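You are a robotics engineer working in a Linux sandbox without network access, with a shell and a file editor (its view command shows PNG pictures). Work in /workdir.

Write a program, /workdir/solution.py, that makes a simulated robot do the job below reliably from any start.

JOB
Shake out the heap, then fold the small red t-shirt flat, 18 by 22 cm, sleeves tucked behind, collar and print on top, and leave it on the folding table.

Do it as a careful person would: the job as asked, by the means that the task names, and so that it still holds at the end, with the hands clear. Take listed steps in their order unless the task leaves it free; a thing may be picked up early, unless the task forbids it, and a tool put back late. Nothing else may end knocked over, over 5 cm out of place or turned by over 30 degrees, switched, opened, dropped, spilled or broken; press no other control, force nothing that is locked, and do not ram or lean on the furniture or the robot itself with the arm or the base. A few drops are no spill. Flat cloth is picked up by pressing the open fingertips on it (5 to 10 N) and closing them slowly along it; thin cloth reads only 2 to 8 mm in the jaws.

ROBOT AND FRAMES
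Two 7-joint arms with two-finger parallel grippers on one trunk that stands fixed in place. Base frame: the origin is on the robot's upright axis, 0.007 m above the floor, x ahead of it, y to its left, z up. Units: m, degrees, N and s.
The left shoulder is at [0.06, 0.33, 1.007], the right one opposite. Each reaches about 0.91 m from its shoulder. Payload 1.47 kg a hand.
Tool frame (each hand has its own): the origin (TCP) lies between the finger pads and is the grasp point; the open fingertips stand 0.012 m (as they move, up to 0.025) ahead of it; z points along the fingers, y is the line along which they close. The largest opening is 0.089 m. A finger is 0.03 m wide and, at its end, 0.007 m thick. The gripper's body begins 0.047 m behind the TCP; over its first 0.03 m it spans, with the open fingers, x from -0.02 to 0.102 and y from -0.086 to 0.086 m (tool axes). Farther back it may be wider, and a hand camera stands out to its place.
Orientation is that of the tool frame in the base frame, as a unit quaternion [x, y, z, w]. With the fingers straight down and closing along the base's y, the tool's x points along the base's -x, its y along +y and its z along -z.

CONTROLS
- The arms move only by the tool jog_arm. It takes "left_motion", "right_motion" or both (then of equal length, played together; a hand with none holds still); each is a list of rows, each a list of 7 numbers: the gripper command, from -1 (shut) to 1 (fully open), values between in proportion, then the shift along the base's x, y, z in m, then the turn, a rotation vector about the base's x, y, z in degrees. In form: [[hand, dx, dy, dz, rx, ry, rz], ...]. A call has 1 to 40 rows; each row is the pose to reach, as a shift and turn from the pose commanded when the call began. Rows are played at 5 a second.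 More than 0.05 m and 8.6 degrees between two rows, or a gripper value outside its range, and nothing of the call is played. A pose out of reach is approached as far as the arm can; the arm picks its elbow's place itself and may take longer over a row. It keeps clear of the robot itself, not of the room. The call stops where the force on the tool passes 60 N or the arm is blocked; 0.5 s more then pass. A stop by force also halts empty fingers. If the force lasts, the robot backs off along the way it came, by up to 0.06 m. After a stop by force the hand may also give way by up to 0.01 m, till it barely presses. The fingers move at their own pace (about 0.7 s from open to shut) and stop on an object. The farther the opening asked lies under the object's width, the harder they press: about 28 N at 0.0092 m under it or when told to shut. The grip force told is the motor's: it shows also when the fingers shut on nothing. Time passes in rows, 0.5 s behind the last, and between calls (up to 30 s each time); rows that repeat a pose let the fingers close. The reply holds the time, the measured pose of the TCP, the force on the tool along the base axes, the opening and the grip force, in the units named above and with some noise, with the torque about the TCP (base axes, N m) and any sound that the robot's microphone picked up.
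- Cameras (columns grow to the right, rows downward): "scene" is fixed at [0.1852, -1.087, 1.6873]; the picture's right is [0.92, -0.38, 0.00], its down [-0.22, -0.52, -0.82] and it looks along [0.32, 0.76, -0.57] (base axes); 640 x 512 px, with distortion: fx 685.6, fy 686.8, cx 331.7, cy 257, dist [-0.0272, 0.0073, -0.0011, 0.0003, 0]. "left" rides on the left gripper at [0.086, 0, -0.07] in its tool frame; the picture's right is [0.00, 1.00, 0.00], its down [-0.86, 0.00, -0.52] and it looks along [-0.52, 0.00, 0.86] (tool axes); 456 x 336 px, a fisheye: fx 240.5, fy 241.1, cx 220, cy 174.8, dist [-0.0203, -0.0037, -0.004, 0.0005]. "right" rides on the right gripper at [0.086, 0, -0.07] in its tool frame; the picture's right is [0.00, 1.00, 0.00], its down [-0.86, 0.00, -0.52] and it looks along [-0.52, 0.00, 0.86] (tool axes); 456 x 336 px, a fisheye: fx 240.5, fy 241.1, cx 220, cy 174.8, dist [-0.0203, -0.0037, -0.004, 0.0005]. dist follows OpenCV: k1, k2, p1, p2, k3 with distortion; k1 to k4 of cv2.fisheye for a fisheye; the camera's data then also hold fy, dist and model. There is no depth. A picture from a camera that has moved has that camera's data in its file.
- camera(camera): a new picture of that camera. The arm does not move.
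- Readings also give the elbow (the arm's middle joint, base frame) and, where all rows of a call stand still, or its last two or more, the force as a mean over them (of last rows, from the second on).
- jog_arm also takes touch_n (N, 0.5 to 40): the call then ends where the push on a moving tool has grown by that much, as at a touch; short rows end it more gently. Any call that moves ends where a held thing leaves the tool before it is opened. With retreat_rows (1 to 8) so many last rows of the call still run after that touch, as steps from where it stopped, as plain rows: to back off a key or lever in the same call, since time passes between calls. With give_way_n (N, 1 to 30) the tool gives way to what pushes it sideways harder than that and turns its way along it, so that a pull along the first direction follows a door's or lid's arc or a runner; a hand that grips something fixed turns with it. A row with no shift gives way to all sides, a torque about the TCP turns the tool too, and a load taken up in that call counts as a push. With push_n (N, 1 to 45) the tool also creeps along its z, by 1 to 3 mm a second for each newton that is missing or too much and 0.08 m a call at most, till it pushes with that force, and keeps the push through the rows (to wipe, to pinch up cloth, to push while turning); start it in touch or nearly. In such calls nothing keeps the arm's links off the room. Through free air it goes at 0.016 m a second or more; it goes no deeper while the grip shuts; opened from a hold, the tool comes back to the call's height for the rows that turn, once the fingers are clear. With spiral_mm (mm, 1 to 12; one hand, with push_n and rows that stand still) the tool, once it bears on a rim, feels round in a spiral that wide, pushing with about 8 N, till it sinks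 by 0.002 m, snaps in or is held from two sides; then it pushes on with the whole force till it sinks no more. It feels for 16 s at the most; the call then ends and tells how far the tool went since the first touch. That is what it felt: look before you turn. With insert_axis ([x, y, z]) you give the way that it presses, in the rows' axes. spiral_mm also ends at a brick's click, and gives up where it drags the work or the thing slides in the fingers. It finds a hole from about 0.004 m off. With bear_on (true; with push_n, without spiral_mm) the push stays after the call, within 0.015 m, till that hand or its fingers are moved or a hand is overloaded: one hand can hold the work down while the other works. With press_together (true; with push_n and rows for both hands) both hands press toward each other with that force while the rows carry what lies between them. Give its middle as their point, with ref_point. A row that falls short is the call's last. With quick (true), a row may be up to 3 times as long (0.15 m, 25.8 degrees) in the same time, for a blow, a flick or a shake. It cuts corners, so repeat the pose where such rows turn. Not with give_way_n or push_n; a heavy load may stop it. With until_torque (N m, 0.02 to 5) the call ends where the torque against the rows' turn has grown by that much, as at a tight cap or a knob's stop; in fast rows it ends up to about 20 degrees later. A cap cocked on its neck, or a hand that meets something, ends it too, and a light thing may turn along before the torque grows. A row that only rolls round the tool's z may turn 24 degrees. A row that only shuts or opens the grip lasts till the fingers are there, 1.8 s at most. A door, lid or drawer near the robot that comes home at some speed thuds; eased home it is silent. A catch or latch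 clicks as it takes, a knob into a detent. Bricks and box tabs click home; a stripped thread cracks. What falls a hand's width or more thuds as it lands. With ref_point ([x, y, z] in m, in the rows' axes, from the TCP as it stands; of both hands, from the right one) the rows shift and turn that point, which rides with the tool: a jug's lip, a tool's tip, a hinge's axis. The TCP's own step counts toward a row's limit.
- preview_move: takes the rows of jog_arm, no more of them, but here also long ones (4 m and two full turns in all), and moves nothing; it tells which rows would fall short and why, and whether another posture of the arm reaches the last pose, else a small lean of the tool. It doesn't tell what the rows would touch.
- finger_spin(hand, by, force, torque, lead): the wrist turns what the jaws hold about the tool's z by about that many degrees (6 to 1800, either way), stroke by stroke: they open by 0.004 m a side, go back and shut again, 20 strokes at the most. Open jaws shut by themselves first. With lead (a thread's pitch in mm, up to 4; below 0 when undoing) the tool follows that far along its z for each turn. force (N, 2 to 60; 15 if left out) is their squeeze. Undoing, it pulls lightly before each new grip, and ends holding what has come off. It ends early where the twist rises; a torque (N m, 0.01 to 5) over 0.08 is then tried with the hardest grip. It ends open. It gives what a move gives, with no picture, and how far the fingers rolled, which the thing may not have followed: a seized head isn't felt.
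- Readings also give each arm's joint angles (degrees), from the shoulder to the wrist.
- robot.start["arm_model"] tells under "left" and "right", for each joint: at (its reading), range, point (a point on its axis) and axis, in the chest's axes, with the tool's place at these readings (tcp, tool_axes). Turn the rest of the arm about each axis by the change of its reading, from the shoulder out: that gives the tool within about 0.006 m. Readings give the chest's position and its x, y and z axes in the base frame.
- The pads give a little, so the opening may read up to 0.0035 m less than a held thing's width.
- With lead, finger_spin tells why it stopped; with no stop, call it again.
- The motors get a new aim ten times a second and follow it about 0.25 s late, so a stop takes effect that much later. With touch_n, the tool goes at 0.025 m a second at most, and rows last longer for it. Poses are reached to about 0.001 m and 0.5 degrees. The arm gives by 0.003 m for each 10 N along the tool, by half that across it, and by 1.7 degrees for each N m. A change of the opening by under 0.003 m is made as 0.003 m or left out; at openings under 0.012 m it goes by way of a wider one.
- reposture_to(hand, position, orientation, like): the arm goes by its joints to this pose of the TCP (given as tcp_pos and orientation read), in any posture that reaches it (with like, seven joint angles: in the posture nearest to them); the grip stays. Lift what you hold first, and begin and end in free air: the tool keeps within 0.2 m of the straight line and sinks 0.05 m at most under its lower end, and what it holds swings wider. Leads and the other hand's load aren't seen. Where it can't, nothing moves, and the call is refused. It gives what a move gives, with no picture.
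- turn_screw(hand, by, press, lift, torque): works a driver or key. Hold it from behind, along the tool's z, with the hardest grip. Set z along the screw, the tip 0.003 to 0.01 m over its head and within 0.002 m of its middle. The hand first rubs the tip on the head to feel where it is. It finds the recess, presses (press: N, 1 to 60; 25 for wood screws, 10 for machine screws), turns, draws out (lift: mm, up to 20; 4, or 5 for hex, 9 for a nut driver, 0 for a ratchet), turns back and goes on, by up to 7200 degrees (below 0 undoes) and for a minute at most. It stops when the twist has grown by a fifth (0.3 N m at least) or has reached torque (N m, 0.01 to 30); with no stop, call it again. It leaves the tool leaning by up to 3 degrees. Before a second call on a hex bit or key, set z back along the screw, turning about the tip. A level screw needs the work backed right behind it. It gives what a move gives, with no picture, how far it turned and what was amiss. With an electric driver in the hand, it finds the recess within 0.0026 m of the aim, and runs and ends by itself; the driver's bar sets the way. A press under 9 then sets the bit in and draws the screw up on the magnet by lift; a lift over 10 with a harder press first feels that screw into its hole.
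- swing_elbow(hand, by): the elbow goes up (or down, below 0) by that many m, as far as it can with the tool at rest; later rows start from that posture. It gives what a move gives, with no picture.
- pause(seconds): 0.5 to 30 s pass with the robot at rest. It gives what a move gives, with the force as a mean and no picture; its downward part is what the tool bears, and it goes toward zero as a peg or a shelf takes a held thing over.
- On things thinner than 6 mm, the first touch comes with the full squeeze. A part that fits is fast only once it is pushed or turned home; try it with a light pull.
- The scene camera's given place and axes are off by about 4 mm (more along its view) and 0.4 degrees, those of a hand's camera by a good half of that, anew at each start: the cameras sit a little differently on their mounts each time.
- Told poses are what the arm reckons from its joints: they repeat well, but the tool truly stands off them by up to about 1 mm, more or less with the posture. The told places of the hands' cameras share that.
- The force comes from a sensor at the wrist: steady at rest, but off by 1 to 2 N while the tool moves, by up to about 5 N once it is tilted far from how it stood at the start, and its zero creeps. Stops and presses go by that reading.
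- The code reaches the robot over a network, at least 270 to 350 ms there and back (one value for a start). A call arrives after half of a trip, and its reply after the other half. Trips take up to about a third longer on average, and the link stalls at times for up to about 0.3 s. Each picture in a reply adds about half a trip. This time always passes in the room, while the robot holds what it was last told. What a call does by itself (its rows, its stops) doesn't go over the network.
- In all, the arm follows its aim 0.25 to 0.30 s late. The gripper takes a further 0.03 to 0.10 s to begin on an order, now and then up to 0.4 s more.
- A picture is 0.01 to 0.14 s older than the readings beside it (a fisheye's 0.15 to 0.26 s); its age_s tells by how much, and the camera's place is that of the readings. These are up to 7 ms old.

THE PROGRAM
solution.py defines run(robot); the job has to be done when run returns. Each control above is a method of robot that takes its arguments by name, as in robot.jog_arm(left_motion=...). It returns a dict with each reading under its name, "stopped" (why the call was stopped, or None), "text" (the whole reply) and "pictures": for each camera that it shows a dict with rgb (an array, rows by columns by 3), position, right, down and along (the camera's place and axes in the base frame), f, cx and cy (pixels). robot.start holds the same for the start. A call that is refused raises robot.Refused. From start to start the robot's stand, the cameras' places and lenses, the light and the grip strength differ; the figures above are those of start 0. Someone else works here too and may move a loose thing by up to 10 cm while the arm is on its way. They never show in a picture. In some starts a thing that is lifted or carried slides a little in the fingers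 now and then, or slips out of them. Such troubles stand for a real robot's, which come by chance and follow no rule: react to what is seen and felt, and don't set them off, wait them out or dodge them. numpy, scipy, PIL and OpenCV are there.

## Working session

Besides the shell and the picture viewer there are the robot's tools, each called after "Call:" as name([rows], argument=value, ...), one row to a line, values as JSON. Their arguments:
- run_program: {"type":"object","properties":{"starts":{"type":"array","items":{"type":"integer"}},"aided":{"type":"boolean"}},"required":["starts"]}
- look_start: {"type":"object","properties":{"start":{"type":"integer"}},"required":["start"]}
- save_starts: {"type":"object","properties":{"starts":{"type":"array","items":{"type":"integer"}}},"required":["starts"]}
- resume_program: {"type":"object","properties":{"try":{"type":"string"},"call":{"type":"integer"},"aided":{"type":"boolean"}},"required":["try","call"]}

Start 0 reads:
t: 0.0
left_tcp_pos: [0.3842, 0.075, 1.1218]
left_orientation: [-0.001, 1.0, 0.0, -0.002]
left_wrist_force: [0.0, 0.0, 0.0]
left_torque: [0.0, 0.0, 0.0]
left_gripper_width: 0.0889
left_grip_force: 0.1
left_joint angles: [38.3, -11.7, -0.2, 103.9, 0.1, 88.0, -141.7]
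left_elbow: [0.054, 0.335, 1.3051]
right_tcp_pos: [0.3485, -0.1799, 1.1611]
right_orientation: [0.001, 1.0, -0.002, 0.0]
right_wrist_force: [0.0, 0.0, 0.0]
right_torque: [0.0, 0.0, 0.0]
right_gripper_width: 0.0889
right_grip_force: 0.0
right_joint angles: [61.6, -29.4, -22.6, 109.5, -11.1, 97.9, -139.8]
right_elbow: [0.029, -0.429, 1.286]
chest position: [-0.0002, -0.0, 1.007]
chest axes: [[1.0, 0.0001, 0.0], [-0.0001, 1.0, 0.0], [0.0, 0.0, 1.0]]
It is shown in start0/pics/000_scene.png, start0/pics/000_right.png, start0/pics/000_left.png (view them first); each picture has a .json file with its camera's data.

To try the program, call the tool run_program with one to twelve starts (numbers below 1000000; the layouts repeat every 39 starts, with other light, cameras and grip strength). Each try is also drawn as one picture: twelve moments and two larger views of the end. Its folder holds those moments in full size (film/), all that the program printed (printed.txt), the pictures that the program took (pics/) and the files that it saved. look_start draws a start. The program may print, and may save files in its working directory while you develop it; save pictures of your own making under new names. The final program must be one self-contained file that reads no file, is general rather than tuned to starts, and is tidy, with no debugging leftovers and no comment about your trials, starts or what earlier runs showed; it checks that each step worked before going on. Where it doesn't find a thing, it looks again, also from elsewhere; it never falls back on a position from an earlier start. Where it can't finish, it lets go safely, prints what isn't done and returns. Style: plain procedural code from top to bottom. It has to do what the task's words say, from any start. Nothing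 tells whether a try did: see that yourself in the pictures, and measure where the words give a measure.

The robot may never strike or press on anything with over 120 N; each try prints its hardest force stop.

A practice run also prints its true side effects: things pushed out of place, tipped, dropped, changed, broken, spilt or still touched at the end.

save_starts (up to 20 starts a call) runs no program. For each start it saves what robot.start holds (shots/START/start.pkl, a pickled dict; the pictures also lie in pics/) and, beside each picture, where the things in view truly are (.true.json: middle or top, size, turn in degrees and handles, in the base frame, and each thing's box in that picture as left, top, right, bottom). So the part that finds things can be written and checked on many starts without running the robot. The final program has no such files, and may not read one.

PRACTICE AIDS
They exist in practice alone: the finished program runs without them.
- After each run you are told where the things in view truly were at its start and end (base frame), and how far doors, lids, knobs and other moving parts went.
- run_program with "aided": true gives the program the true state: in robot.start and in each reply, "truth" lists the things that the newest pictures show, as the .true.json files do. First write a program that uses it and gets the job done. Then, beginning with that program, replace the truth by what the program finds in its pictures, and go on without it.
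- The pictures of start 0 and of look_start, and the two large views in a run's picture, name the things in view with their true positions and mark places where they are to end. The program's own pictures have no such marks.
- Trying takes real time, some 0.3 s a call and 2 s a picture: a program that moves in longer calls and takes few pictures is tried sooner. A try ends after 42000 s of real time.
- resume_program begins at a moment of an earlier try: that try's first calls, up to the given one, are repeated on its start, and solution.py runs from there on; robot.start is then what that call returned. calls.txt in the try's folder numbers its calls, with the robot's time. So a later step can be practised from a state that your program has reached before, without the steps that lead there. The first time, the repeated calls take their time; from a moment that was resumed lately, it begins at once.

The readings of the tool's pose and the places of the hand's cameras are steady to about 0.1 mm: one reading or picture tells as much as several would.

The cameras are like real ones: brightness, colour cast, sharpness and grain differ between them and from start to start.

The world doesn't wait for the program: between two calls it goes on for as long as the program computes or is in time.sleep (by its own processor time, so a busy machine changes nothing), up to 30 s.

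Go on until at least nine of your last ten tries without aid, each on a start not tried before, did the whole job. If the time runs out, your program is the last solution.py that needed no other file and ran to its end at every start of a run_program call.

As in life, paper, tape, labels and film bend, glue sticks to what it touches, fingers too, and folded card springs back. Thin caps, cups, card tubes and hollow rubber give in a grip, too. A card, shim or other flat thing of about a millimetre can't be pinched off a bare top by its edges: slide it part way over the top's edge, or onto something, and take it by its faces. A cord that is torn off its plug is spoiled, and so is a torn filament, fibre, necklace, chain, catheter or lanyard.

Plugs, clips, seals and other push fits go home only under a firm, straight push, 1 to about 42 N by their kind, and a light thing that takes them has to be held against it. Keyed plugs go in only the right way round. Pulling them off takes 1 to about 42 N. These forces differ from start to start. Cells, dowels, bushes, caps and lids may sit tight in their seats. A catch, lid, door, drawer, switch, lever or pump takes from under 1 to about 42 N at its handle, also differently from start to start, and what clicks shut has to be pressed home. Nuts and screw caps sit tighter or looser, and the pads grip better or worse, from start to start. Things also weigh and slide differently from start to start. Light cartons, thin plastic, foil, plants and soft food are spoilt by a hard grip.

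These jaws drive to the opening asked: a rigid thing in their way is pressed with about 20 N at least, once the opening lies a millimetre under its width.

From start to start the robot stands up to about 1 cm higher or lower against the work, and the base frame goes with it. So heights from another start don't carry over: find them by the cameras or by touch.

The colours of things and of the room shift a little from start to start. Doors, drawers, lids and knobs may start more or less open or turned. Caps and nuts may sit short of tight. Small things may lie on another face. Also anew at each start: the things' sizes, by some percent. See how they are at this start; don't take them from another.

```bash
cd /workdir; ls -laR . | head -50; cat start0/pics/*.json; nproc; free -g; python3 -c "import cv2,scipy,numpy;print(cv2.__version__,scipy.__version__,numpy.__version__)"; pip list 2>/dev/null
```

```text
.:
total 16
drwxr-xr-x  4 agent agent 4096 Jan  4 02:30 .
drwxr-xr-x 22 root  root  4096 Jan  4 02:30 ..
drwxr-xr-x  2 agent agent 4096 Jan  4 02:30 pics
drwxr-xr-x  3 agent agent 4096 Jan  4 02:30 start0

./pics:
total 8
drwxr-xr-x 2 agent agent 4096 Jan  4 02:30 .
drwxr-xr-x 4 agent agent 4096 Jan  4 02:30 ..

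./start0:
total 12
drwxr-xr-x 3 agent agent 4096 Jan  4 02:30 .
drwxr-xr-x 4 agent agent 4096 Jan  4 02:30 ..
drwxr-xr-x 2 agent agent 4096 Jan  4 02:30 pics

./start0/pics:
total 796
drwxr-xr-x 2 agent agent   4096 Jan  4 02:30 .
drwxr-xr-x 3 agent agent   4096 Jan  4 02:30 ..
-rw-r--r-- 1 agent agent    271 Jan  1  1970 000_left.json
-rw-r--r-- 1 agent agent 204894 Jan  1  1970 000_left.png
-rw-r--r-- 1 agent agent    274 Jan  1  1970 000_right.json
-rw-r--r-- 1 agent agent 200955 Jan  1  1970 000_right.png
-rw-r--r-- 1 agent agent    276 Jan  1  1970 000_scene.json
-rw-r--r-- 1 agent agent 380392 Jan  1  1970 000_scene.png
{"position": [0.2987, 0.075, 1.1919], "right": [-0.0028, 1.0, 0.0019], "down": [0.8579, 0.0014, 0.5137], "along": [0.5137, 0.0031, -0.8579], "f": 240.5, "cx": 220.0, "cy": 174.8, "fy": 241.1, "dist": [-0.0203, -0.0037, -0.004, 0.0005], "model": "fisheye", "age_s": 0.241}{"position": [0.2631, -0.1806, 1.2317], "right": [0.0002, 1.0, -0.0013], "down": [0.8562, 0.0005, 0.5166], "along": [0.5166, -0.0012, -0.8562], "f": 240.5, "cx": 220.0, "cy": 174.8, "fy": 241.1, "dist": [-0.0203, -0.0037, -0.004, 0.0005], "model": "fisheye", "age_s": 0.221}{"position": [0.1852, -1.087, 1.6873], "right": [0.9235, -0.3836, 0.0], "down": [-0.218, -0.5249, -0.8228], "along": [0.3156, 0.7598, -0.5684], "f": 685.6, "cx": 331.7, "cy": 257.0, "fy": 686.8, "dist": [-0.0272, 0.0073, -0.0011, 0.0003, 0], "model": "radial", "age_s": 0.107}2
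               total        used        free      shared  buff/cache   available
Mem:               3           0           3           0           0           3
Swap:              0           0           0
4.12.0 1.16.1 2.3.5
```

View /workdir/start0/pics/000_scene.png

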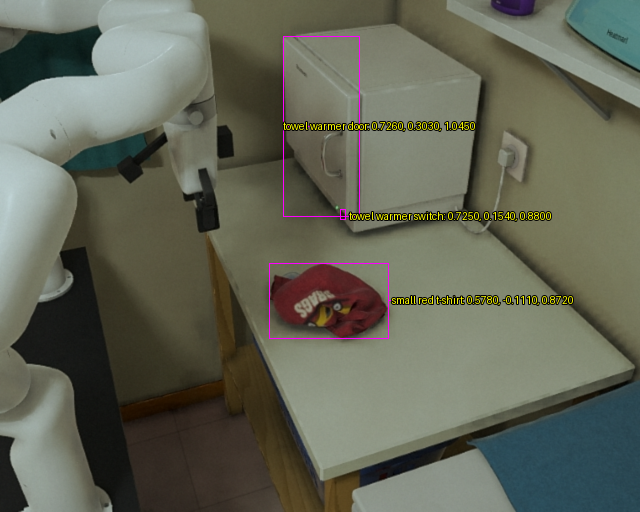

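View /workdir/start0/pics/000_right.png

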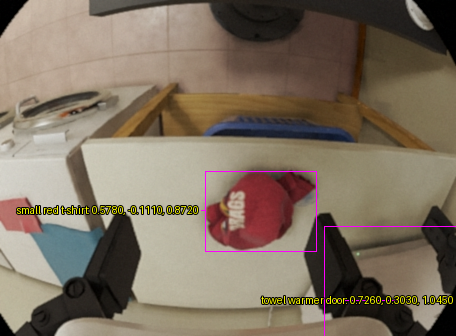

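View /workdir/start0/pics/000_left.png

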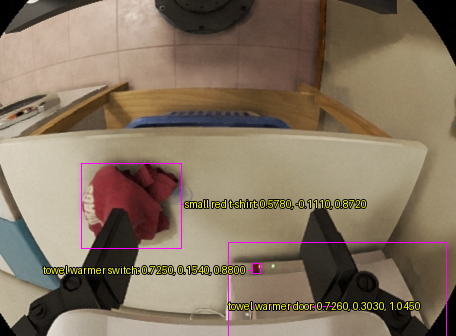

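Call:
save_starts(starts=[0,1,2,3,4,5,6,7,8,9,10,11,12,13,14,15,16,17,18,19])

```text
shots/0: start.pkl, pics/000_scene.true.json, pics/000_right.true.json, pics/000_left.true.json
shots/1: start.pkl, pics/000_scene.true.json, pics/000_right.true.json, pics/000_left.true.json
shots/2: start.pkl, pics/000_scene.true.json, pics/000_right.true.json, pics/000_left.true.json
shots/3: start.pkl, pics/000_scene.true.json, pics/000_right.true.json, pics/000_left.true.json
shots/4: start.pkl, pics/000_scene.true.json, pics/000_right.true.json, pics/000_left.true.json
shots/5: start.pkl, pics/000_scene.true.json, pics/000_right.true.json, pics/000_left.true.json
shots/6: start.pkl, pics/000_scene.true.json, pics/000_right.true.json, pics/000_left.true.json
shots/7: start.pkl, pics/000_scene.true.json, pics/000_right.true.json, pics/000_left.true.json
shots/8: start.pkl, pics/000_scene.true.json, pics/000_right.true.json, pics/000_left.true.json
shots/9: start.pkl, pics/000_scene.true.json, pics/000_right.true.json, pics/000_left.true.json
shots/10: start.pkl, pics/000_scene.true.json, pics/000_right.true.json, pics/000_left.true.json
shots/11: start.pkl, pics/000_scene.true.json, pics/000_right.true.json, pics/000_left.true.json
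shots/12: start.pkl, pics/000_scene.true.json, pics/000_right.true.json, pics/000_left.true.json
shots/13: start.pkl, pics/000_scene.true.json, pics/000_right.true.json, pics/000_left.true.json
shots/14: start.pkl, pics/000_scene.true.json, pics/000_right.true.json, pics/000_left.true.json
shots/15: start.pkl, pics/000_scene.true.json, pics/000_right.true.json, pics/000_left.true.json
shots/16: start.pkl, pics/000_scene.true.json, pics/000_right.true.json, pics/000_left.true.json
shots/17: start.pkl, pics/000_scene.true.json, pics/000_right.true.json, pics/000_left.true.json
shots/18: start.pkl, pics/000_scene.true.json, pics/000_right.true.json, pics/000_left.true.json
shots/19: start.pkl, pics/000_scene.true.json, pics/000_right.true.json, pics/000_left.true.json
```

Call:
look_start(start=1)

```text
t: 0.0
left_tcp_pos: [0.3804, 0.0943, 1.1189]
left_orientation: [0.0, 1.0, 0.0, 0.0]
left_wrist_force: [0.0, 0.0, 0.0]
left_torque: [0.0, 0.0, 0.0]
left_gripper_width: 0.0888
left_grip_force: 0.1
left_joint angles: [57.1, -15.6, -17.2, 107.3, -4.6, 87.6, -139.4]
left_elbow: [0.057, 0.3639, 1.303]
right_tcp_pos: [0.3997, -0.3046, 1.0893]
right_orientation: [0.001, 1.0, 0.0, 0.0]
right_wrist_force: [0.0, 0.0, 0.0]
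right_torque: [0.0, 0.0, 0.0]
right_gripper_width: 0.0888
right_grip_force: 0.1
right_joint angles: [78.8, -49.0, -46.1, 119.5, -33.2, 97.6, -140.4]
right_elbow: [0.059, -0.531, 1.227]
chest position: [-0.0001, -0.0001, 1.007]
chest axes: [[1.0, -0.0004, 0.0], [0.0004, 1.0, 0.0], [0.0, 0.0, 1.0]]
pictures: runs/002_start1/pics/000_scene.png, runs/002_start1/pics/000_right.png, runs/002_start1/pics/000_left.png
```

```bash
cd /workdir; cat shots/0/pics/000_scene.true.json; echo; ls shots/0/pics; python3 -c "
import pickle,numpy as np,json
s=pickle.load(open('shots/0/start.pkl','rb'))
for k,v in s.items():
    if k=='pictures':
        for c,p in v.items(): print(c,{a:(b if a!='rgb' else b.shape) for a,b in p.items()})
    else: print(k,v)
for i in range(20):
    t=json.load(open(f'shots/{i}/pics/000_scene.true.json'))
    s=pickle.load(open(f'shots/{i}/start.pkl','rb'))
    print(i,s['pictures']['scene']['position'],s['pictures']['scene']['along'],s['pictures']['scene']['f']);print(t)
import cv2
for c in ['scene','left','right']:
    ims=[pickle.load(open(f'shots/{i}/start.pkl','rb'))['pictures'][c]['rgb'][:,:,::-1] for i in range(20)]
    print(set(i.shape for i in ims))
    ims=[cv2.resize(i,(400,320)) for i in ims]
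    cv2.imwrite(f'pics/all_{c}.png',np.vstack([np.hstack(ims[r*5:r*5+5]) for r in range(4)]))
"; which gcc g++ clang cc; python3 -c "import mujoco"; python3 -c "import torch"; python3 -c "import numba"; python3 -c "import sklearn"; python3 --version; ls $(python3 -c "import numpy,os;print(os.path.dirname(os.path.dirname(numpy.__file__)))")
```

```text
{"time_s": 0.0, "things": [{"name": "small red t-shirt", "centre": [0.578, -0.111, 0.872], "corners": [[0.49, -0.136, 0.865], [0.65, -0.195, 0.86], [0.639, -0.028, 0.848], [0.512, 0.007, 0.859]], "top_z": 0.931, "own_corners": [[0.639, -0.105, 0.848], [0.558, -0.133, 0.883], [0.514, 0.0, 0.847], [0.651, -0.165, 0.847]], "lies_open": 0.21, "neck": [0.537, -0.113, 0.855], "box": [269, 263, 388, 338]}, {"name": "towel warmer door", "centre": [0.726, 0.303, 1.045], "handles": [[0.67, 0.13, 1.046]], "moves": "turns", "axis": [0.0, 0.0, -1.0], "pivot": [0.715, 0.512, 1.016], "now": 0.0, "shut_open": [0.0, 110.0], "box": [283, 36, 359, 216]}, {"name": "towel warmer switch", "centre": [0.725, 0.154, 0.88], "handles": [[0.723, 0.159, 0.88]], "moves": "turns", "axis": [0.0, 0.0, -1.0], "pivot": [0.726, 0.154, 0.88], "now": -7.0, "shut_open": [-7.0, 7.0], "box": [340, 209, 345, 219]}]}
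000_left.json
000_left.png
000_left.true.json
000_right.json
000_right.png
000_right.true.json
000_scene.json
000_scene.png
000_scene.true.json
stopped None
text t: 0.0
left_tcp_pos: [0.3842, 0.075, 1.1218]
left_orientation: [-0.001, 1.0, 0.0, -0.002]
left_wrist_force: [0.0, 0.0, 0.0]
left_torque: [0.0, 0.0, 0.0]
left_gripper_width: 0.0889
left_grip_force: 0.1
left_joint angles: [38.3, -11.7, -0.2, 103.9, 0.1, 88.0, -141.7]
left_elbow: [0.054, 0.335, 1.3051]
right_tcp_pos: [0.3485, -0.1799, 1.1611]
right_orientation: [0.001, 1.0, -0.002, 0.0]
right_wrist_force: [0.0, 0.0, 0.0]
right_torque: [0.0, 0.0, 0.0]
right_gripper_width: 0.0889
right_grip_force: 0.0
right_joint angles: [61.6, -29.4, -22.6, 109.5, -11.1, 97.9, -139.8]
right_elbow: [0.029, -0.429, 1.286]
chest position: [-0.0002, -0.0, 1.007]
chest axes: [[1.0, 0.0001, 0.0], [-0.0001, 1.0, 0.0], [0.0, 0.0, 1.0]]
t 0.0
left_tcp_pos [0.3842, 0.075, 1.1218]
left_orientation [-0.001, 1.0, 0.0, -0.002]
left_wrist_force [0.0, 0.0, 0.0]
left_torque [0.0, 0.0, 0.0]
left_gripper_width 0.0889
left_grip_force 0.1
left_joint angles [38.3, -11.7, -0.2, 103.9, 0.1, 88.0, -141.7]
left_elbow [0.054, 0.335, 1.3051]
right_tcp_pos [0.3485, -0.1799, 1.1611]
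right_orientation [0.001, 1.0, -0.002, 0.0]
right_wrist_force [0.0, 0.0, 0.0]
right_torque [0.0, 0.0, 0.0]
right_gripper_width 0.0889
right_grip_force 0.0
right_joint angles [61.6, -29.4, -22.6, 109.5, -11.1, 97.9, -139.8]
right_elbow [0.029, -0.429, 1.286]
chest position [-0.0002, -0.0, 1.007]
chest axes [[1.0, 0.0001, 0.0], [-0.0001, 1.0, 0.0], [0.0, 0.0, 1.0]]
scene {'position': array([ 0.1852, -1.087 ,  1.6873]), 'right': array([ 0.9235, -0.3836,  0.    ]), 'down': array([-0.218 , -0.5249, -0.8228]), 'along': array([ 0.3156,  0.7598, -0.5684]), 'f': 685.6, 'cx': 331.7, 'cy': 257.0, 'fy': 686.8, 'dist': array([-0.0272,  0.0073, -0.0011,  0.0003,  0.    ]), 'model': 'radial', 'age_s': 0.107, 'rgb': (512, 640, 3)}
right {'position': array([ 0.2631, -0.1806,  1.2317]), 'right': array([ 2.0e-04,  1.0e+00, -1.3e-03]), 'down': array([8.562e-01, 5.000e-04, 5.166e-01]), 'along': array([ 0.5166, -0.0012, -0.8562]), 'f': 240.5, 'cx': 220.0, 'cy': 174.8, 'fy': 241.1, 'dist': array([-0.0203, -0.0037, -0.004 ,  0.0005]), 'model': 'fisheye', 'age_s': 0.221, 'rgb': (336, 456, 3)}
left {'position': array([0.2987, 0.075 , 1.1919]), 'right': array([-0.0028,  1.    ,  0.0019]), 'down': array([0.8579, 0.0014, 0.5137]), 'along': array([ 0.5137,  0.0031, -0.8579]), 'f': 240.5, 'cx': 220.0, 'cy': 174.8, 'fy': 241.1, 'dist': array([-0.0203, -0.0037, -0.004 ,  0.0005]), 'model': 'fisheye', 'age_s': 0.241, 'rgb': (336, 456, 3)}
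arm_model {'left': {'at': [38.33, -11.67, -0.19, 103.88, 0.07, 88.0, -141.75], 'range': [[-175.0, 175.0], [-116.0, 118.0], [-175.0, 175.0], [-3.0, 181.0], [-175.0, 175.0], [-95.0, 178.0], [-175.0, 175.0]], 'point': [[0.06, 0.33, 0.0], [0.06, 0.33, 0.0], [0.0135, 0.3668, 0.2869], [0.0539, 0.335, 0.2976], [0.3255, 0.1218, 0.3618], [0.3255, 0.1218, 0.3618], [0.3849, 0.075, 0.2645]], 'axis': [[0.0, 0.0, -1.0], [0.6201, 0.7845, 0.0], [0.1587, -0.1255, -0.9793], [0.6176, 0.7865, -0.0007], [-0.7859, 0.6172, 0.0385], [0.6176, 0.7865, -0.0018], [0.0039, -0.0007, 1.0]], 'slides': [False, False, False, False, False, False, False], 'tcp': [0.3843, 0.0751, 0.1147], 'tool_axes': [[-1.0, -0.0019, 0.0039], [-0.0019, 1.0, 0.0008], [-0.0039, 0.0007, -1.0]]}, 'right': {'at': [61.6, -29.4, -22.61, 109.53, -11.09, 97.93, -139.8], 'range': [[-175.0, 175.0], [-116.0, 118.0], [-175.0, 175.0], [-3.0, 181.0], [-175.0, 175.0], [-95.0, 178.0], [-175.0, 175.0]], 'point': [[0.06, -0.33, 0.0], [0.06, -0.33, 0.0], [-0.0084, -0.4565, 0.2553], [0.0294, -0.429, 0.2791], [0.2904, -0.2282, 0.401], [0.2904, -0.2282, 0.401], [0.3485, -0.1794, 0.3038]], 'axis': [[0.0, 0.0, 1.0], [-0.8796, 0.4757, 0.0], [-0.2335, -0.4318, 0.8712], [-0.6527, 0.7337, 0.1887], [0.7573, 0.6388, 0.136], [-0.6445, 0.7646, -0.0019], [-0.0003, -0.0027, -1.0]], 'slides': [False, False, False, False, False, False, False], 'tcp': [0.3484, -0.1799, 0.154], 'tool_axes': [[-1.0, 0.0013, 0.0003], [0.0013, 1.0, -0.0027], [-0.0003, -0.0027, -1.0]]}}
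0 [ 0.1852 -1.087   1.6873] [ 0.3156  0.7598 -0.5684] 685.6
{'time_s': 0.0, 'things': [{'name': 'small red t-shirt', 'centre': [0.578, -0.111, 0.872], 'corners': [[0.49, -0.136, 0.865], [0.65, -0.195, 0.86], [0.639, -0.028, 0.848], [0.512, 0.007, 0.859]], 'top_z': 0.931, 'own_corners': [[0.639, -0.105, 0.848], [0.558, -0.133, 0.883], [0.514, 0.0, 0.847], [0.651, -0.165, 0.847]], 'lies_open': 0.21, 'neck': [0.537, -0.113, 0.855], 'box': [269, 263, 388, 338]}, {'name': 'towel warmer door', 'centre': [0.726, 0.303, 1.045], 'handles': [[0.67, 0.13, 1.046]], 'moves': 'turns', 'axis': [0.0, 0.0, -1.0], 'pivot': [0.715, 0.512, 1.016], 'now': 0.0, 'shut_open': [0.0, 110.0], 'box': [283, 36, 359, 216]}, {'name': 'towel warmer switch', 'centre': [0.725, 0.154, 0.88], 'handles': [[0.723, 0.159, 0.88]], 'moves': 'turns', 'axis': [0.0, 0.0, -1.0], 'pivot': [0.726, 0.154, 0.88], 'now': -7.0, 'shut_open': [-7.0, 7.0], 'box': [340, 209, 345, 219]}]}
1 [0.7099 0.3541 1.7354] [-0.1898 -0.5019 -0.8438] 685.6
{'time_s': 0.0, 'things': [{'name': 'folding table', 'top': [0.613, -0.14, 0.846], 'size': [0.6, 0.36], 'yaw': -93.0}, {'name': 'small red t-shirt', 'centre': [0.521, -0.137, 0.873], 'corners': [[0.433, -0.043, 0.852], [0.464, -0.225, 0.859], [0.61, -0.198, 0.857], [0.542, -0.041, 0.85]], 'top_z': 0.928, 'own_corners': [[0.468, -0.227, 0.848], [0.521, -0.184, 0.866], [0.536, -0.261, 0.847], [0.451, -0.052, 0.847]], 'lies_open': 0.22, 'neck': [0.584, -0.145, 0.856], 'box': [261, 205, 410, 335]}, {'name': 'towel warmer door', 'centre': [0.723, 0.274, 1.045], 'handles': [[0.659, 0.103, 1.046]], 'moves': 'turns', 'axis': [0.0, 0.0, -1.0], 'pivot': [0.72, 0.484, 1.016], 'now': 0.0, 'shut_open': [0.0, 110.0], 'box': [200, 336, 295, 525]}, {'name': 'towel warmer switch', 'centre': [0.715, 0.125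, 0.88], 'handles': [[0.713, 0.13, 0.88]], 'moves': 'turns', 'axis': [0.0, 0.0, -1.0], 'pivot': [0.716, 0.125, 0.88], 'now': -7.0, 'shut_open': [-7.0, 7.0]}, {'name': 'guest towel', 'centre': [0.211, 0.502, 1.098], 'corners': [[0.063, 0.526, 1.107], [0.054, 0.498, 1.073], [0.361, 0.482, 0.945], [0.363, 0.508, 0.967]], 'top_z': 1.255, 'own_corners': [[0.056, 0.499, 0.925], [0.363, 0.484, 0.928], [0.364, 0.507, 0.958], [0.065, 0.519, 0.959]], 'lies_open': 0.05}]}
2 [ 1.0527 -0.2307  1.7368] [-0.5777 -0.1112 -0.8087] 670.5
{'time_s': 0.0, 'things': [{'name': 'folding table', 'top': [0.567, -0.435, 0.85], 'size': [0.6, 0.36], 'yaw': -139.0}, {'name': 'small red t-shirt', 'centre': [0.489, -0.373, 0.882], 'corners': [[0.397, -0.305, 0.864], [0.44, -0.461, 0.86], [0.566, -0.441, 0.853], [0.535, -0.27, 0.854]], 'top_z': 0.979, 'own_corners': [[0.538, -0.385, 0.852], [0.493, -0.366, 0.852], [0.442, -0.283, 0.851], [0.525, -0.449, 0.851]], 'lies_open': 0.2, 'neck': [0.415, -0.367, 0.852], 'box': [249, 235, 385, 332]}]}
3 [0.9046 0.1357 1.7402] [-0.4678  0.1088 -0.8771] 538.9
{'time_s': 0.0, 'things': [{'name': 'folding table', 'top': [0.485, 0.448, 0.845], 'size': [0.6, 0.36], 'yaw': -38.0}, {'name': 'small red t-shirt', 'centre': [0.386, 0.377, 0.871], 'corners': [[0.296, 0.306, 0.863], [0.424, 0.3, 0.881], [0.485, 0.442, 0.855], [0.344, 0.489, 0.854]], 'top_z': 0.938, 'own_corners': [[0.416, 0.43, 0.847], [0.407, 0.395, 0.874], [0.332, 0.463, 0.846], [0.476, 0.427, 0.846]], 'lies_open': 0.22, 'neck': [0.364, 0.355, 0.852], 'box': [343, 179, 442, 273]}, {'name': 'towel warmer switch', 'centre': [0.328, 0.684, 0.879], 'handles': [[0.322, 0.685, 0.879]], 'moves': 'turns', 'axis': [0.0, 0.0, -1.0], 'pivot': [0.328, 0.685, 0.879], 'now': -7.0, 'shut_open': [-7.0, 7.0]}, {'name': 'towel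 warmer door', 'centre': [0.21, 0.776, 1.044], 'handles': [[0.313, 0.626, 1.045]], 'moves': 'turns', 'axis': [0.0, 0.0, -1.0], 'pivot': [0.037, 0.894, 1.015], 'now': 0.0, 'shut_open': [0.0, 110.0], 'box': [522, -11, 619, 176]}, {'name': 'towel warmer plug', 'centre': [0.653, 0.822, 1.045], 'size': [0.028, 0.034, 0.045], 'yaw': -38.0, 'tilt': 90, 'foot_top_z': [1.028, 1.062]}, {'name': 'towel warmer cord', 'centre': [0.615, 0.815, 0.907], 'corners': [[0.538, 0.852, 0.875], [0.638, 0.805, 0.898], [0.647, 0.814, 1.019], [0.538, 0.852, 0.875]], 'top_z': 1.019, 'box': [646, 233, 666, 284]}]}
4 [ 0.7122 -0.902   1.993 ] [-0.1727  0.5229 -0.8347] 685.6
{'time_s': 0.0, 'things': [{'name': 'folding table', 'top': [0.609, -0.163, 0.851], 'size': [0.6, 0.36], 'yaw': -94.0}, {'name': 'small red t-shirt', 'centre': [0.526, -0.147, 0.877], 'corners': [[0.442, -0.099, 0.897], [0.506, -0.278, 0.857], [0.612, -0.193, 0.856], [0.621, -0.063, 0.862]], 'top_z': 0.939, 'own_corners': [[0.613, -0.189, 0.86], [0.584, -0.164, 0.876], [0.451, -0.226, 0.867], [0.618, -0.092, 0.852]], 'lies_open': 0.22, 'neck': [0.604, -0.165, 0.888], 'box': [308, 203, 421, 300]}, {'name': 'towel warmer door', 'centre': [0.725, 0.249, 1.05], 'handles': [[0.659, 0.079, 1.051]], 'moves': 'turns', 'axis': [0.0, 0.0, -1.0], 'pivot': [0.725, 0.458, 1.021], 'now': 0.0, 'shut_open': [0.0, 110.0], 'box': [462, -12, 551, 184]}, {'name': 'towel warmer switch', 'centre': [0.715, 0.1, 0.885], 'handles': [[0.713, 0.105, 0.885]], 'moves': 'turns', 'axis': [0.0, 0.0, -1.0], 'pivot': [0.717, 0.1, 0.885], 'now': -7.0, 'shut_open': [-7.0, 7.0]}]}
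5 [1.0315 0.1057 1.7304] [-0.6449  0.1164 -0.7554] 685.6
{'time_s': 0.0, 'things': [{'name': 'small red t-shirt', 'centre': [0.521, 0.316, 0.887], 'corners': [[0.435, 0.249, 0.86], [0.582, 0.256, 0.869], [0.57, 0.41, 0.865], [0.447, 0.389, 0.869]], 'top_z': 0.963, 'own_corners': [[0.502, 0.327, 0.856], [0.509, 0.281, 0.857], [0.541, 0.376, 0.856], [0.444, 0.286, 0.856]], 'lies_open': 0.19, 'neck': [0.493, 0.383, 0.862], 'box': [346, 307, 488, 413]}, {'name': 'towel warmer door', 'centre': [0.376, 0.703, 1.054], 'handles': [[0.448, 0.536, 1.055]], 'moves': 'turns', 'axis': [0.0, 0.0, -1.0], 'pivot': [0.23, 0.854, 1.025], 'now': 0.0, 'shut_open': [0.0, 110.0], 'box': [564, 115, 667, 315]}, {'name': 'towel warmer switch', 'centre': [0.473, 0.59, 0.889], 'handles': [[0.468, 0.592, 0.889]], 'moves': 'turns', 'axis': [0.0, 0.0, -1.0], 'pivot': [0.474, 0.591, 0.889], 'now': -7.0, 'shut_open': [-7.0, 7.0]}]}
6 [ 0.7988 -0.1896  1.6773] [-0.3855  0.5617 -0.7321] 622.6
{'time_s': 0.0, 'things': [{'name': 'folding table', 'top': [0.506, 0.429, 0.858], 'size': [0.6, 0.36], 'yaw': -41.0}, {'name': 'small red t-shirt', 'centre': [0.389, 0.384, 0.889], 'corners': [[0.286, 0.369, 0.867], [0.478, 0.323, 0.859], [0.489, 0.424, 0.862], [0.327, 0.459, 0.859]], 'top_z': 0.98, 'own_corners': [[0.404, 0.442, 0.859], [0.383, 0.412, 0.867], [0.3, 0.379, 0.859], [0.476, 0.409, 0.859]], 'lies_open': 0.18, 'neck': [0.37, 0.328, 0.866], 'box': [268, 206, 383, 324]}, {'name': 'towel warmer door', 'centre': [0.246, 0.769, 1.057], 'handles': [[0.342, 0.614, 1.058]], 'moves': 'turns', 'axis': [0.0, 0.0, -1.0], 'pivot': [0.078, 0.894, 1.028], 'now': 0.0, 'shut_open': [0.0, 110.0], 'box': [339, -12, 426, 177]}, {'name': 'towel warmer switch', 'centre': [0.359, 0.671, 0.892], 'handles': [[0.354, 0.673, 0.892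]], 'moves': 'turns', 'axis': [0.0, 0.0, -1.0], 'pivot': [0.36, 0.673, 0.892], 'now': -7.0, 'shut_open': [-7.0, 7.0], 'box': [390, 167, 395, 176]}, {'name': 'towel warmer plug', 'centre': [0.69, 0.795, 1.058], 'size': [0.028, 0.034, 0.045], 'yaw': -41.0, 'tilt': 90, 'foot_top_z': [1.041, 1.075], 'box': [589, 114, 614, 142]}]}
7 [ 0.036 -1.102  1.518] [ 0.3302  0.6866 -0.6478] 588.0
{'time_s': 0.0, 'things': [{'name': 'folding table', 'top': [0.439, -0.487, 0.859], 'size': [0.6, 0.36], 'yaw': -129.0}, {'name': 'small red t-shirt', 'centre': [0.354, -0.385, 0.889], 'corners': [[0.258, -0.344, 0.861], [0.34, -0.502, 0.862], [0.435, -0.423, 0.881], [0.399, -0.295, 0.87]], 'top_z': 0.963, 'own_corners': [[0.425, -0.422, 0.86], [0.356, -0.397, 0.86], [0.31, -0.337, 0.86], [0.343, -0.482, 0.86]], 'lies_open': 0.19, 'neck': [0.265, -0.35, 0.855], 'box': [257, 195, 370, 299]}, {'name': 'guest towel', 'centre': [0.492, 0.269, 1.11], 'corners': [[0.387, 0.375, 1.12], [0.362, 0.358, 1.085], [0.601, 0.163, 0.958], [0.618, 0.184, 0.98]], 'top_z': 1.268, 'own_corners': [[0.365, 0.358, 0.938], [0.605, 0.164, 0.94], [0.618, 0.182, 0.971], [0.384, 0.369, 0.972]], 'lies_open': 0.05, 'box': [187, -12, 318, 73]}]}
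8 [ 0.3126 -0.9008  1.4565] [ 0.3015  0.7892 -0.535 ] 656.8
{'time_s': 0.0, 'things': [{'name': 'folding table', 'top': [0.64, -0.172, 0.855], 'size': [0.6, 0.36], 'yaw': -95.0}, {'name': 'small red t-shirt', 'centre': [0.554, -0.071, 0.882], 'corners': [[0.461, 0.005, 0.859], [0.539, -0.182, 0.871], [0.651, -0.104, 0.858], [0.562, 0.038, 0.856]], 'top_z': 0.942, 'own_corners': [[0.514, -0.005, 0.874], [0.557, -0.041, 0.9], [0.533, -0.176, 0.859], [0.48, -0.001, 0.856]], 'lies_open': 0.2, 'neck': [0.526, -0.044, 0.856], 'box': [221, 238, 355, 330]}]}
9 [ 0.3421 -0.9308  1.4513] [ 0.2671  0.8018 -0.5346] 676.0
{'time_s': 0.0, 'things': [{'name': 'folding table', 'top': [0.638, -0.191, 0.858], 'size': [0.6, 0.36], 'yaw': -97.0}, {'name': 'small red t-shirt', 'centre': [0.543, -0.164, 0.886], 'corners': [[0.474, -0.058, 0.862], [0.448, -0.212, 0.868], [0.581, -0.256, 0.862], [0.583, -0.068, 0.861]], 'top_z': 0.948, 'own_corners': [[0.525, -0.238, 0.866], [0.534, -0.237, 0.863], [0.548, -0.267, 0.859], [0.491, -0.07, 0.859]], 'lies_open': 0.21, 'neck': [0.6, -0.168, 0.872], 'box': [220, 244, 350, 353]}, {'name': 'towel warmer switch', 'centre': [0.756, 0.067, 0.892], 'handles': [[0.755, 0.072, 0.892]], 'moves': 'turns', 'axis': [0.0, 0.0, -1.0], 'pivot': [0.758, 0.067, 0.892], 'now': -7.0, 'shut_open': [-7.0, 7.0], 'box': [365, 195, 370, 208]}, {'name': 'towel warmer door', 'centre': [0.773, 0.215, 1.057], 'handles': [[0.699, 0.049, 1.058]], 'moves': 'turns', 'axis': [0.0, 0.0, -1.0], 'pivot': [0.783, 0.424, 1.028], 'now': 0.0, 'shut_open': [0.0, 110.0], 'box': [320, -12, 391, 201]}]}
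10 [ 0.7295 -0.1714  1.728 ] [-0.255   0.5193 -0.8157] 682.0
{'time_s': 0.0, 'things': [{'name': 'folding table', 'top': [0.536, 0.378, 0.861], 'size': [0.6, 0.36], 'yaw': -46.0}, {'name': 'small red t-shirt', 'centre': [0.439, 0.365, 0.893], 'corners': [[0.336, 0.318, 0.866], [0.527, 0.29, 0.864], [0.524, 0.42, 0.867], [0.389, 0.43, 0.899]], 'top_z': 0.951, 'own_corners': [[0.437, 0.315, 0.863], [0.411, 0.36, 0.883], [0.508, 0.317, 0.863], [0.35, 0.355, 0.862]], 'lies_open': 0.18, 'neck': [0.514, 0.419, 0.866], 'box': [248, 191, 386, 314]}, {'name': 'towel warmer switch', 'centre': [0.411, 0.632, 0.895], 'handles': [[0.406, 0.634, 0.895]], 'moves': 'turns', 'axis': [0.0, 0.0, -1.0], 'pivot': [0.412, 0.633, 0.895], 'now': -7.0, 'shut_open': [-7.0, 7.0]}, {'name': 'towel warmer door', 'centre': [0.307, 0.739, 1.06], 'handles': [[0.389, 0.576, 1.061]], 'moves': 'turns', 'axis': [0.0, 0.0, -1.0], 'pivot': [0.151, 0.879, 1.031], 'now': 0.0, 'shut_open': [0.0, 110.0], 'box': [308, -12, 409, 136]}, {'name': 'towel warmer plug', 'centre': [0.752, 0.727, 1.061], 'size': [0.028, 0.034, 0.045], 'yaw': -46.0, 'tilt': 90, 'foot_top_z': [1.044, 1.078], 'box': [598, 60, 627, 92]}, {'name': 'towel warmer cord', 'centre': [0.713, 0.725, 0.923], 'corners': [[0.641, 0.772, 0.891], [0.735, 0.712, 0.914], [0.744, 0.72, 1.035], [0.641, 0.772, 0.891]], 'top_z': 1.035, 'box': [527, 90, 608, 163]}]}
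11 [ 1.0515 -0.0857  1.7239] [-0.5371 -0.2003 -0.8194] 667.1
{'time_s': 0.0, 'things': [{'name': 'folding table', 'top': [0.611, -0.363, 0.844], 'size': [0.6, 0.36], 'yaw': -139.0}, {'name': 'small red t-shirt', 'centre': [0.579, -0.236, 0.873], 'corners': [[0.572, -0.113, 0.845], [0.477, -0.319, 0.85], [0.585, -0.344, 0.85], [0.672, -0.18, 0.854]], 'top_z': 0.93, 'own_corners': [[0.523, -0.213, 0.846], [0.561, -0.236, 0.846], [0.538, -0.351, 0.846], [0.618, -0.126, 0.845]], 'lies_open': 0.22, 'neck': [0.61, -0.23, 0.849], 'box': [283, 252, 433, 389]}]}
12 [0.8948 0.3239 1.7029] [-0.3798 -0.5178 -0.7665] 685.6
{'time_s': 0.0, 'things': [{'name': 'small red t-shirt', 'centre': [0.568, -0.12, 0.889], 'corners': [[0.478, -0.144, 0.865], [0.561, -0.205, 0.86], [0.656, -0.09, 0.869], [0.511, -0.011, 0.885]], 'top_z': 0.955, 'own_corners': [[0.598, -0.099, 0.86], [0.567, -0.135, 0.885], [0.515, -0.015, 0.875], [0.554, -0.184, 0.86]], 'lies_open': 0.18, 'neck': [0.48, -0.088, 0.879], 'box': [274, 284, 414, 388]}, {'name': 'towel warmer door', 'centre': [0.715, 0.282, 1.058], 'handles': [[0.662, 0.108, 1.059]], 'moves': 'turns', 'axis': [0.0, 0.0, -1.0], 'pivot': [0.7, 0.491, 1.029], 'now': 0.0, 'shut_open': [0.0, 110.0], 'box': [317, 363, 483, 526]}, {'name': 'towel warmer switch', 'centre': [0.716, 0.133, 0.893], 'handles': [[0.714, 0.138, 0.893]], 'moves': 'turns', 'axis': [0.0, 0.0, -1.0], 'pivot': [0.718, 0.133, 0.893], 'now': -7.0, 'shut_open': [-7.0, 7.0]}]}
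13 [ 0.9323 -0.0564  1.6881] [-0.505   0.3394 -0.7936] 590.2
{'time_s': 0.0, 'things': [{'name': 'folding table', 'top': [0.516, 0.408, 0.858], 'size': [0.6, 0.36], 'yaw': -42.0}, {'name': 'small red t-shirt', 'centre': [0.416, 0.383, 0.885], 'corners': [[0.312, 0.33, 0.863], [0.481, 0.283, 0.874], [0.499, 0.447, 0.872], [0.417, 0.475, 0.877]], 'top_z': 0.942, 'own_corners': [[0.332, 0.331, 0.87], [0.384, 0.354, 0.863], [0.473, 0.284, 0.861], [0.338, 0.346, 0.859]], 'lies_open': 0.2, 'neck': [0.438, 0.386, 0.864], 'box': [317, 183, 433, 287]}, {'name': 'towel warmer door', 'centre': [0.262, 0.753, 1.057], 'handles': [[0.356, 0.596, 1.058]], 'moves': 'turns', 'axis': [0.0, 0.0, -1.0], 'pivot': [0.097, 0.882, 1.028], 'now': 0.0, 'shut_open': [0.0, 110.0], 'box': [454, -12, 519, 163]}, {'name': 'towel warmer switch', 'centre': [0.373, 0.653, 0.892], 'handles': [[0.368, 0.655, 0.892]], 'moves': 'turns', 'axis': [0.0, 0.0, -1.0], 'pivot': [0.374, 0.655, 0.892], 'now': -7.0, 'shut_open': [-7.0, 7.0]}]}
14 [ 0.7555 -0.7655  1.6528] [-0.2657  0.5416 -0.7975] 515.1
{'time_s': 0.0, 'things': [{'name': 'folding table', 'top': [0.638, -0.181, 0.849], 'size': [0.6, 0.36], 'yaw': -96.0}, {'name': 'small red t-shirt', 'centre': [0.525, -0.16, 0.879], 'corners': [[0.429, -0.148, 0.881], [0.519, -0.259, 0.865], [0.615, -0.174, 0.882], [0.566, -0.057, 0.855]], 'top_z': 0.942, 'own_corners': [[0.579, -0.16, 0.859], [0.549, -0.166, 0.862], [0.537, -0.068, 0.85], [0.591, -0.171, 0.85]], 'lies_open': 0.19, 'neck': [0.499, -0.189, 0.857], 'box': [317, 182, 408, 274]}, {'name': 'towel warmer switch', 'centre': [0.752, 0.079, 0.883], 'handles': [[0.75, 0.084, 0.883]], 'moves': 'turns', 'axis': [0.0, 0.0, -1.0], 'pivot': [0.753, 0.079, 0.883], 'now': -7.0, 'shut_open': [-7.0, 7.0]}, {'name': 'towel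 warmer door', 'centre': [0.766, 0.228, 1.048], 'handles': [[0.695, 0.06, 1.049]], 'moves': 'turns', 'axis': [0.0, 0.0, -1.0], 'pivot': [0.772, 0.437, 1.019], 'now': 0.0, 'shut_open': [0.0, 110.0], 'box': [495, -14, 612, 192]}]}
15 [ 0.7574 -0.5928  1.7265] [-0.2607  0.4463 -0.8561] 528.3
{'time_s': 0.0, 'things': [{'name': 'folding table', 'top': [0.63, -0.081, 0.859], 'size': [0.6, 0.36], 'yaw': -88.0}, {'name': 'small red t-shirt', 'centre': [0.533, -0.045, 0.894], 'corners': [[0.461, 0.04, 0.863], [0.52, -0.155, 0.862], [0.606, -0.117, 0.89], [0.566, 0.039, 0.862]], 'top_z': 0.979, 'own_corners': [[0.473, -0.049, 0.86], [0.529, -0.042, 0.86], [0.563, -0.151, 0.86], [0.478, 0.029, 0.86]], 'lies_open': 0.17, 'neck': [0.593, -0.056, 0.873], 'box': [340, 179, 418, 277]}, {'name': 'towel warmer switch', 'centre': [0.709, 0.192, 0.893], 'handles': [[0.706, 0.197, 0.893]], 'moves': 'turns', 'axis': [0.0, 0.0, -1.0], 'pivot': [0.71, 0.192, 0.893], 'now': -7.0, 'shut_open': [-7.0, 7.0]}, {'name': 'towel warmer door', 'centre': [0.703, 0.341, 1.058], 'handles': [[0.655, 0.165, 1.059]], 'moves': 'turns', 'axis': [0.0, 0.0, -1.0], 'pivot': [0.682, 0.549, 1.029], 'now': 0.0, 'shut_open': [0.0, 110.0], 'box': [495, -14, 603, 184]}]}
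16 [ 1.3842 -0.2017  1.6102] [-0.7457  0.3984 -0.534 ] 685.6
{'time_s': 0.0, 'things': [{'name': 'folding table', 'top': [0.498, 0.413, 0.853], 'size': [0.6, 0.36], 'yaw': -38.0}, {'name': 'small red t-shirt', 'centre': [0.46, 0.324, 0.884], 'corners': [[0.312, 0.343, 0.862], [0.529, 0.234, 0.856], [0.585, 0.326, 0.863], [0.395, 0.414, 0.854]], 'top_z': 0.971, 'own_corners': [[0.465, 0.266, 0.854], [0.463, 0.318, 0.864], [0.575, 0.329, 0.854], [0.321, 0.353, 0.854]], 'lies_open': 0.22, 'neck': [0.49, 0.394, 0.861], 'box': [304, 242, 394, 333]}, {'name': 'towel warmer door', 'centre': [0.223, 0.742, 1.052], 'handles': [[0.326, 0.591, 1.053]], 'moves': 'turns', 'axis': [0.0, 0.0, -1.0], 'pivot': [0.05, 0.86, 1.023], 'now': 0.0, 'shut_open': [0.0, 110.0], 'box': [425, 34, 471, 217]}]}
17 [ 0.0739 -0.8527  1.5873] [ 0.4652  0.5416 -0.7002] 625.2
{'time_s': 0.0, 'things': [{'name': 'folding table', 'top': [0.613, -0.379, 0.857], 'size': [0.6, 0.36], 'yaw': -139.0}, {'name': 'small red t-shirt', 'centre': [0.572, -0.345, 0.894], 'corners': [[0.527, -0.281, 0.932], [0.536, -0.46, 0.864], [0.659, -0.43, 0.865], [0.58, -0.248, 0.911]], 'top_z': 0.984, 'own_corners': [[0.608, -0.347, 0.859], [0.592, -0.367, 0.874], [0.558, -0.33, 0.859], [0.537, -0.433, 0.858]], 'lies_open': 0.19, 'neck': [0.515, -0.35, 0.86], 'box': [316, 210, 440, 324]}]}
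18 [ 0.8641 -0.1329  1.6639] [-0.4154  0.5006 -0.7595] 678.6
{'time_s': 0.0, 'things': [{'name': 'folding table', 'top': [0.518, 0.401, 0.855], 'size': [0.6, 0.36], 'yaw': -41.0}, {'name': 'small red t-shirt', 'centre': [0.476, 0.35, 0.888], 'corners': [[0.427, 0.266, 0.861], [0.592, 0.341, 0.864], [0.527, 0.445, 0.859], [0.375, 0.37, 0.86]], 'top_z': 0.979, 'own_corners': [[0.514, 0.311, 0.857], [0.476, 0.348, 0.857], [0.584, 0.348, 0.857], [0.364, 0.325, 0.857]], 'lies_open': 0.21, 'neck': [0.512, 0.435, 0.859], 'box': [265, 225, 419, 339]}, {'name': 'towel warmer door', 'centre': [0.262, 0.744, 1.054], 'handles': [[0.356, 0.588, 1.055]], 'moves': 'turns', 'axis': [0.0, 0.0, -1.0], 'pivot': [0.096, 0.871, 1.025], 'now': 0.0, 'shut_open': [0.0, 110.0], 'box': [364, -12, 439, 154]}, {'name': 'towel warmer switch', 'centre': [0.374, 0.645, 0.89], 'handles': [[0.369, 0.647, 0.89]], 'moves': 'turns', 'axis': [0.0, 0.0, -1.0], 'pivot': [0.375, 0.646, 0.89], 'now': -7.0, 'shut_open': [-7.0, 7.0]}, {'name': 'towel warmer plug', 'centre': [0.707, 0.765, 1.055], 'size': [0.028, 0.034, 0.045], 'yaw': -41.0, 'tilt': 90, 'foot_top_z': [1.038, 1.073], 'box': [626, 98, 654, 129]}, {'name': 'towel warmer cord', 'centre': [0.668, 0.76, 0.917], 'corners': [[0.593, 0.802, 0.886], [0.691, 0.749, 0.908], [0.7, 0.758, 1.029], [0.593, 0.802, 0.886]], 'top_z': 1.029, 'box': [556, 127, 633, 201]}]}
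19 [ 0.5915 -0.8672  1.5584] [-0.0246  0.7253 -0.6879] 610.2
{'time_s': 0.0, 'things': [{'name': 'folding table', 'top': [0.616, -0.166, 0.857], 'size': [0.6, 0.36], 'yaw': -95.0}, {'name': 'small red t-shirt', 'centre': [0.571, -0.078, 0.884], 'corners': [[0.491, -0.045, 0.89], [0.569, -0.169, 0.867], [0.682, -0.141, 0.865], [0.595, 0.046, 0.873]], 'top_z': 0.943, 'own_corners': [[0.608, -0.035, 0.875], [0.56, -0.055, 0.888], [0.601, 0.041, 0.859], [0.646, -0.158, 0.858]], 'lies_open': 0.21, 'neck': [0.53, -0.057, 0.863], 'box': [280, 184, 403, 275]}, {'name': 'towel warmer door', 'centre': [0.742, 0.243, 1.056], 'handles': [[0.672, 0.075, 1.057]], 'moves': 'turns', 'axis': [0.0, 0.0, -1.0], 'pivot': [0.747, 0.453, 1.027], 'now': 0.0, 'shut_open': [0.0, 110.0], 'box': [395, -12, 450, 167]}, {'name': 'towel warmer switch', 'centre': [0.728, 0.095, 0.891], 'handles': [[0.727, 0.1, 0.891]], 'moves': 'turns', 'axis': [0.0, 0.0, -1.0], 'pivot': [0.73, 0.095, 0.891], 'now': -7.0, 'shut_open': [-7.0, 7.0]}, {'name': 'guest towel', 'centre': [0.239, 0.492, 1.109], 'corners': [[0.093, 0.521, 1.118], [0.082, 0.493, 1.084], [0.389, 0.465, 0.956], [0.392, 0.492, 0.978]], 'top_z': 1.266, 'own_corners': [[0.084, 0.494, 0.936], [0.391, 0.468, 0.939], [0.393, 0.49, 0.969], [0.094, 0.514, 0.97]], 'lies_open': 0.05, 'box': [175, -12, 266, 49]}]}
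{(512, 640, 3)}
{(336, 456, 3)}
{(336, 456, 3)}
Python 3.13.15
OpenGL
PIL
__pycache__
absl
absl_py-2.2.2.dist-info
etils
etils-1.12.0.dist-info
fsspec
fsspec-2024.12.0.dist-info
glfw
glfw-2.10.0.dist-info
importlib_resources
importlib_resources-6.4.4.dist-info
mujoco
mujoco-3.10.0.dist-info
mujoco.libs
numpy
numpy-2.3.5.dist-info
numpy.libs
pillow-12.3.0.dist-info
pillow.libs
pyopengl-3.1.10.dist-info
scipy
scipy-1.16.1.dist-info
scipy.libs
typing_extensions-4.15.0.dist-info
typing_extensions.py
zipp
zipp-3.21.0.dist-infowhich: no gcc in (/usr/local/sbin:/usr/local/bin:/usr/sbin:/usr/bin:/sbin:/bin)
which: no g++ in (/usr/local/sbin:/usr/local/bin:/usr/sbin:/usr/bin:/sbin:/bin)
which: no clang in (/usr/local/sbin:/usr/local/bin:/usr/sbin:/usr/bin:/sbin:/bin)
which: no cc in (/usr/local/sbin:/usr/local/bin:/usr/sbin:/usr/bin:/sbin:/bin)
Traceback (most recent call last):
  File "<string>", line 1, in <module>
    import torch
ModuleNotFoundError: No module named 'torch'
Traceback (most recent call last):
  File "<string>", line 1, in <module>
    import numba
ModuleNotFoundError: No module named 'numba'
Traceback (most recent call last):
  File "<string>", line 1, in <module>
    import sklearn
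ModuleNotFoundError: No module named 'sklearn'
```

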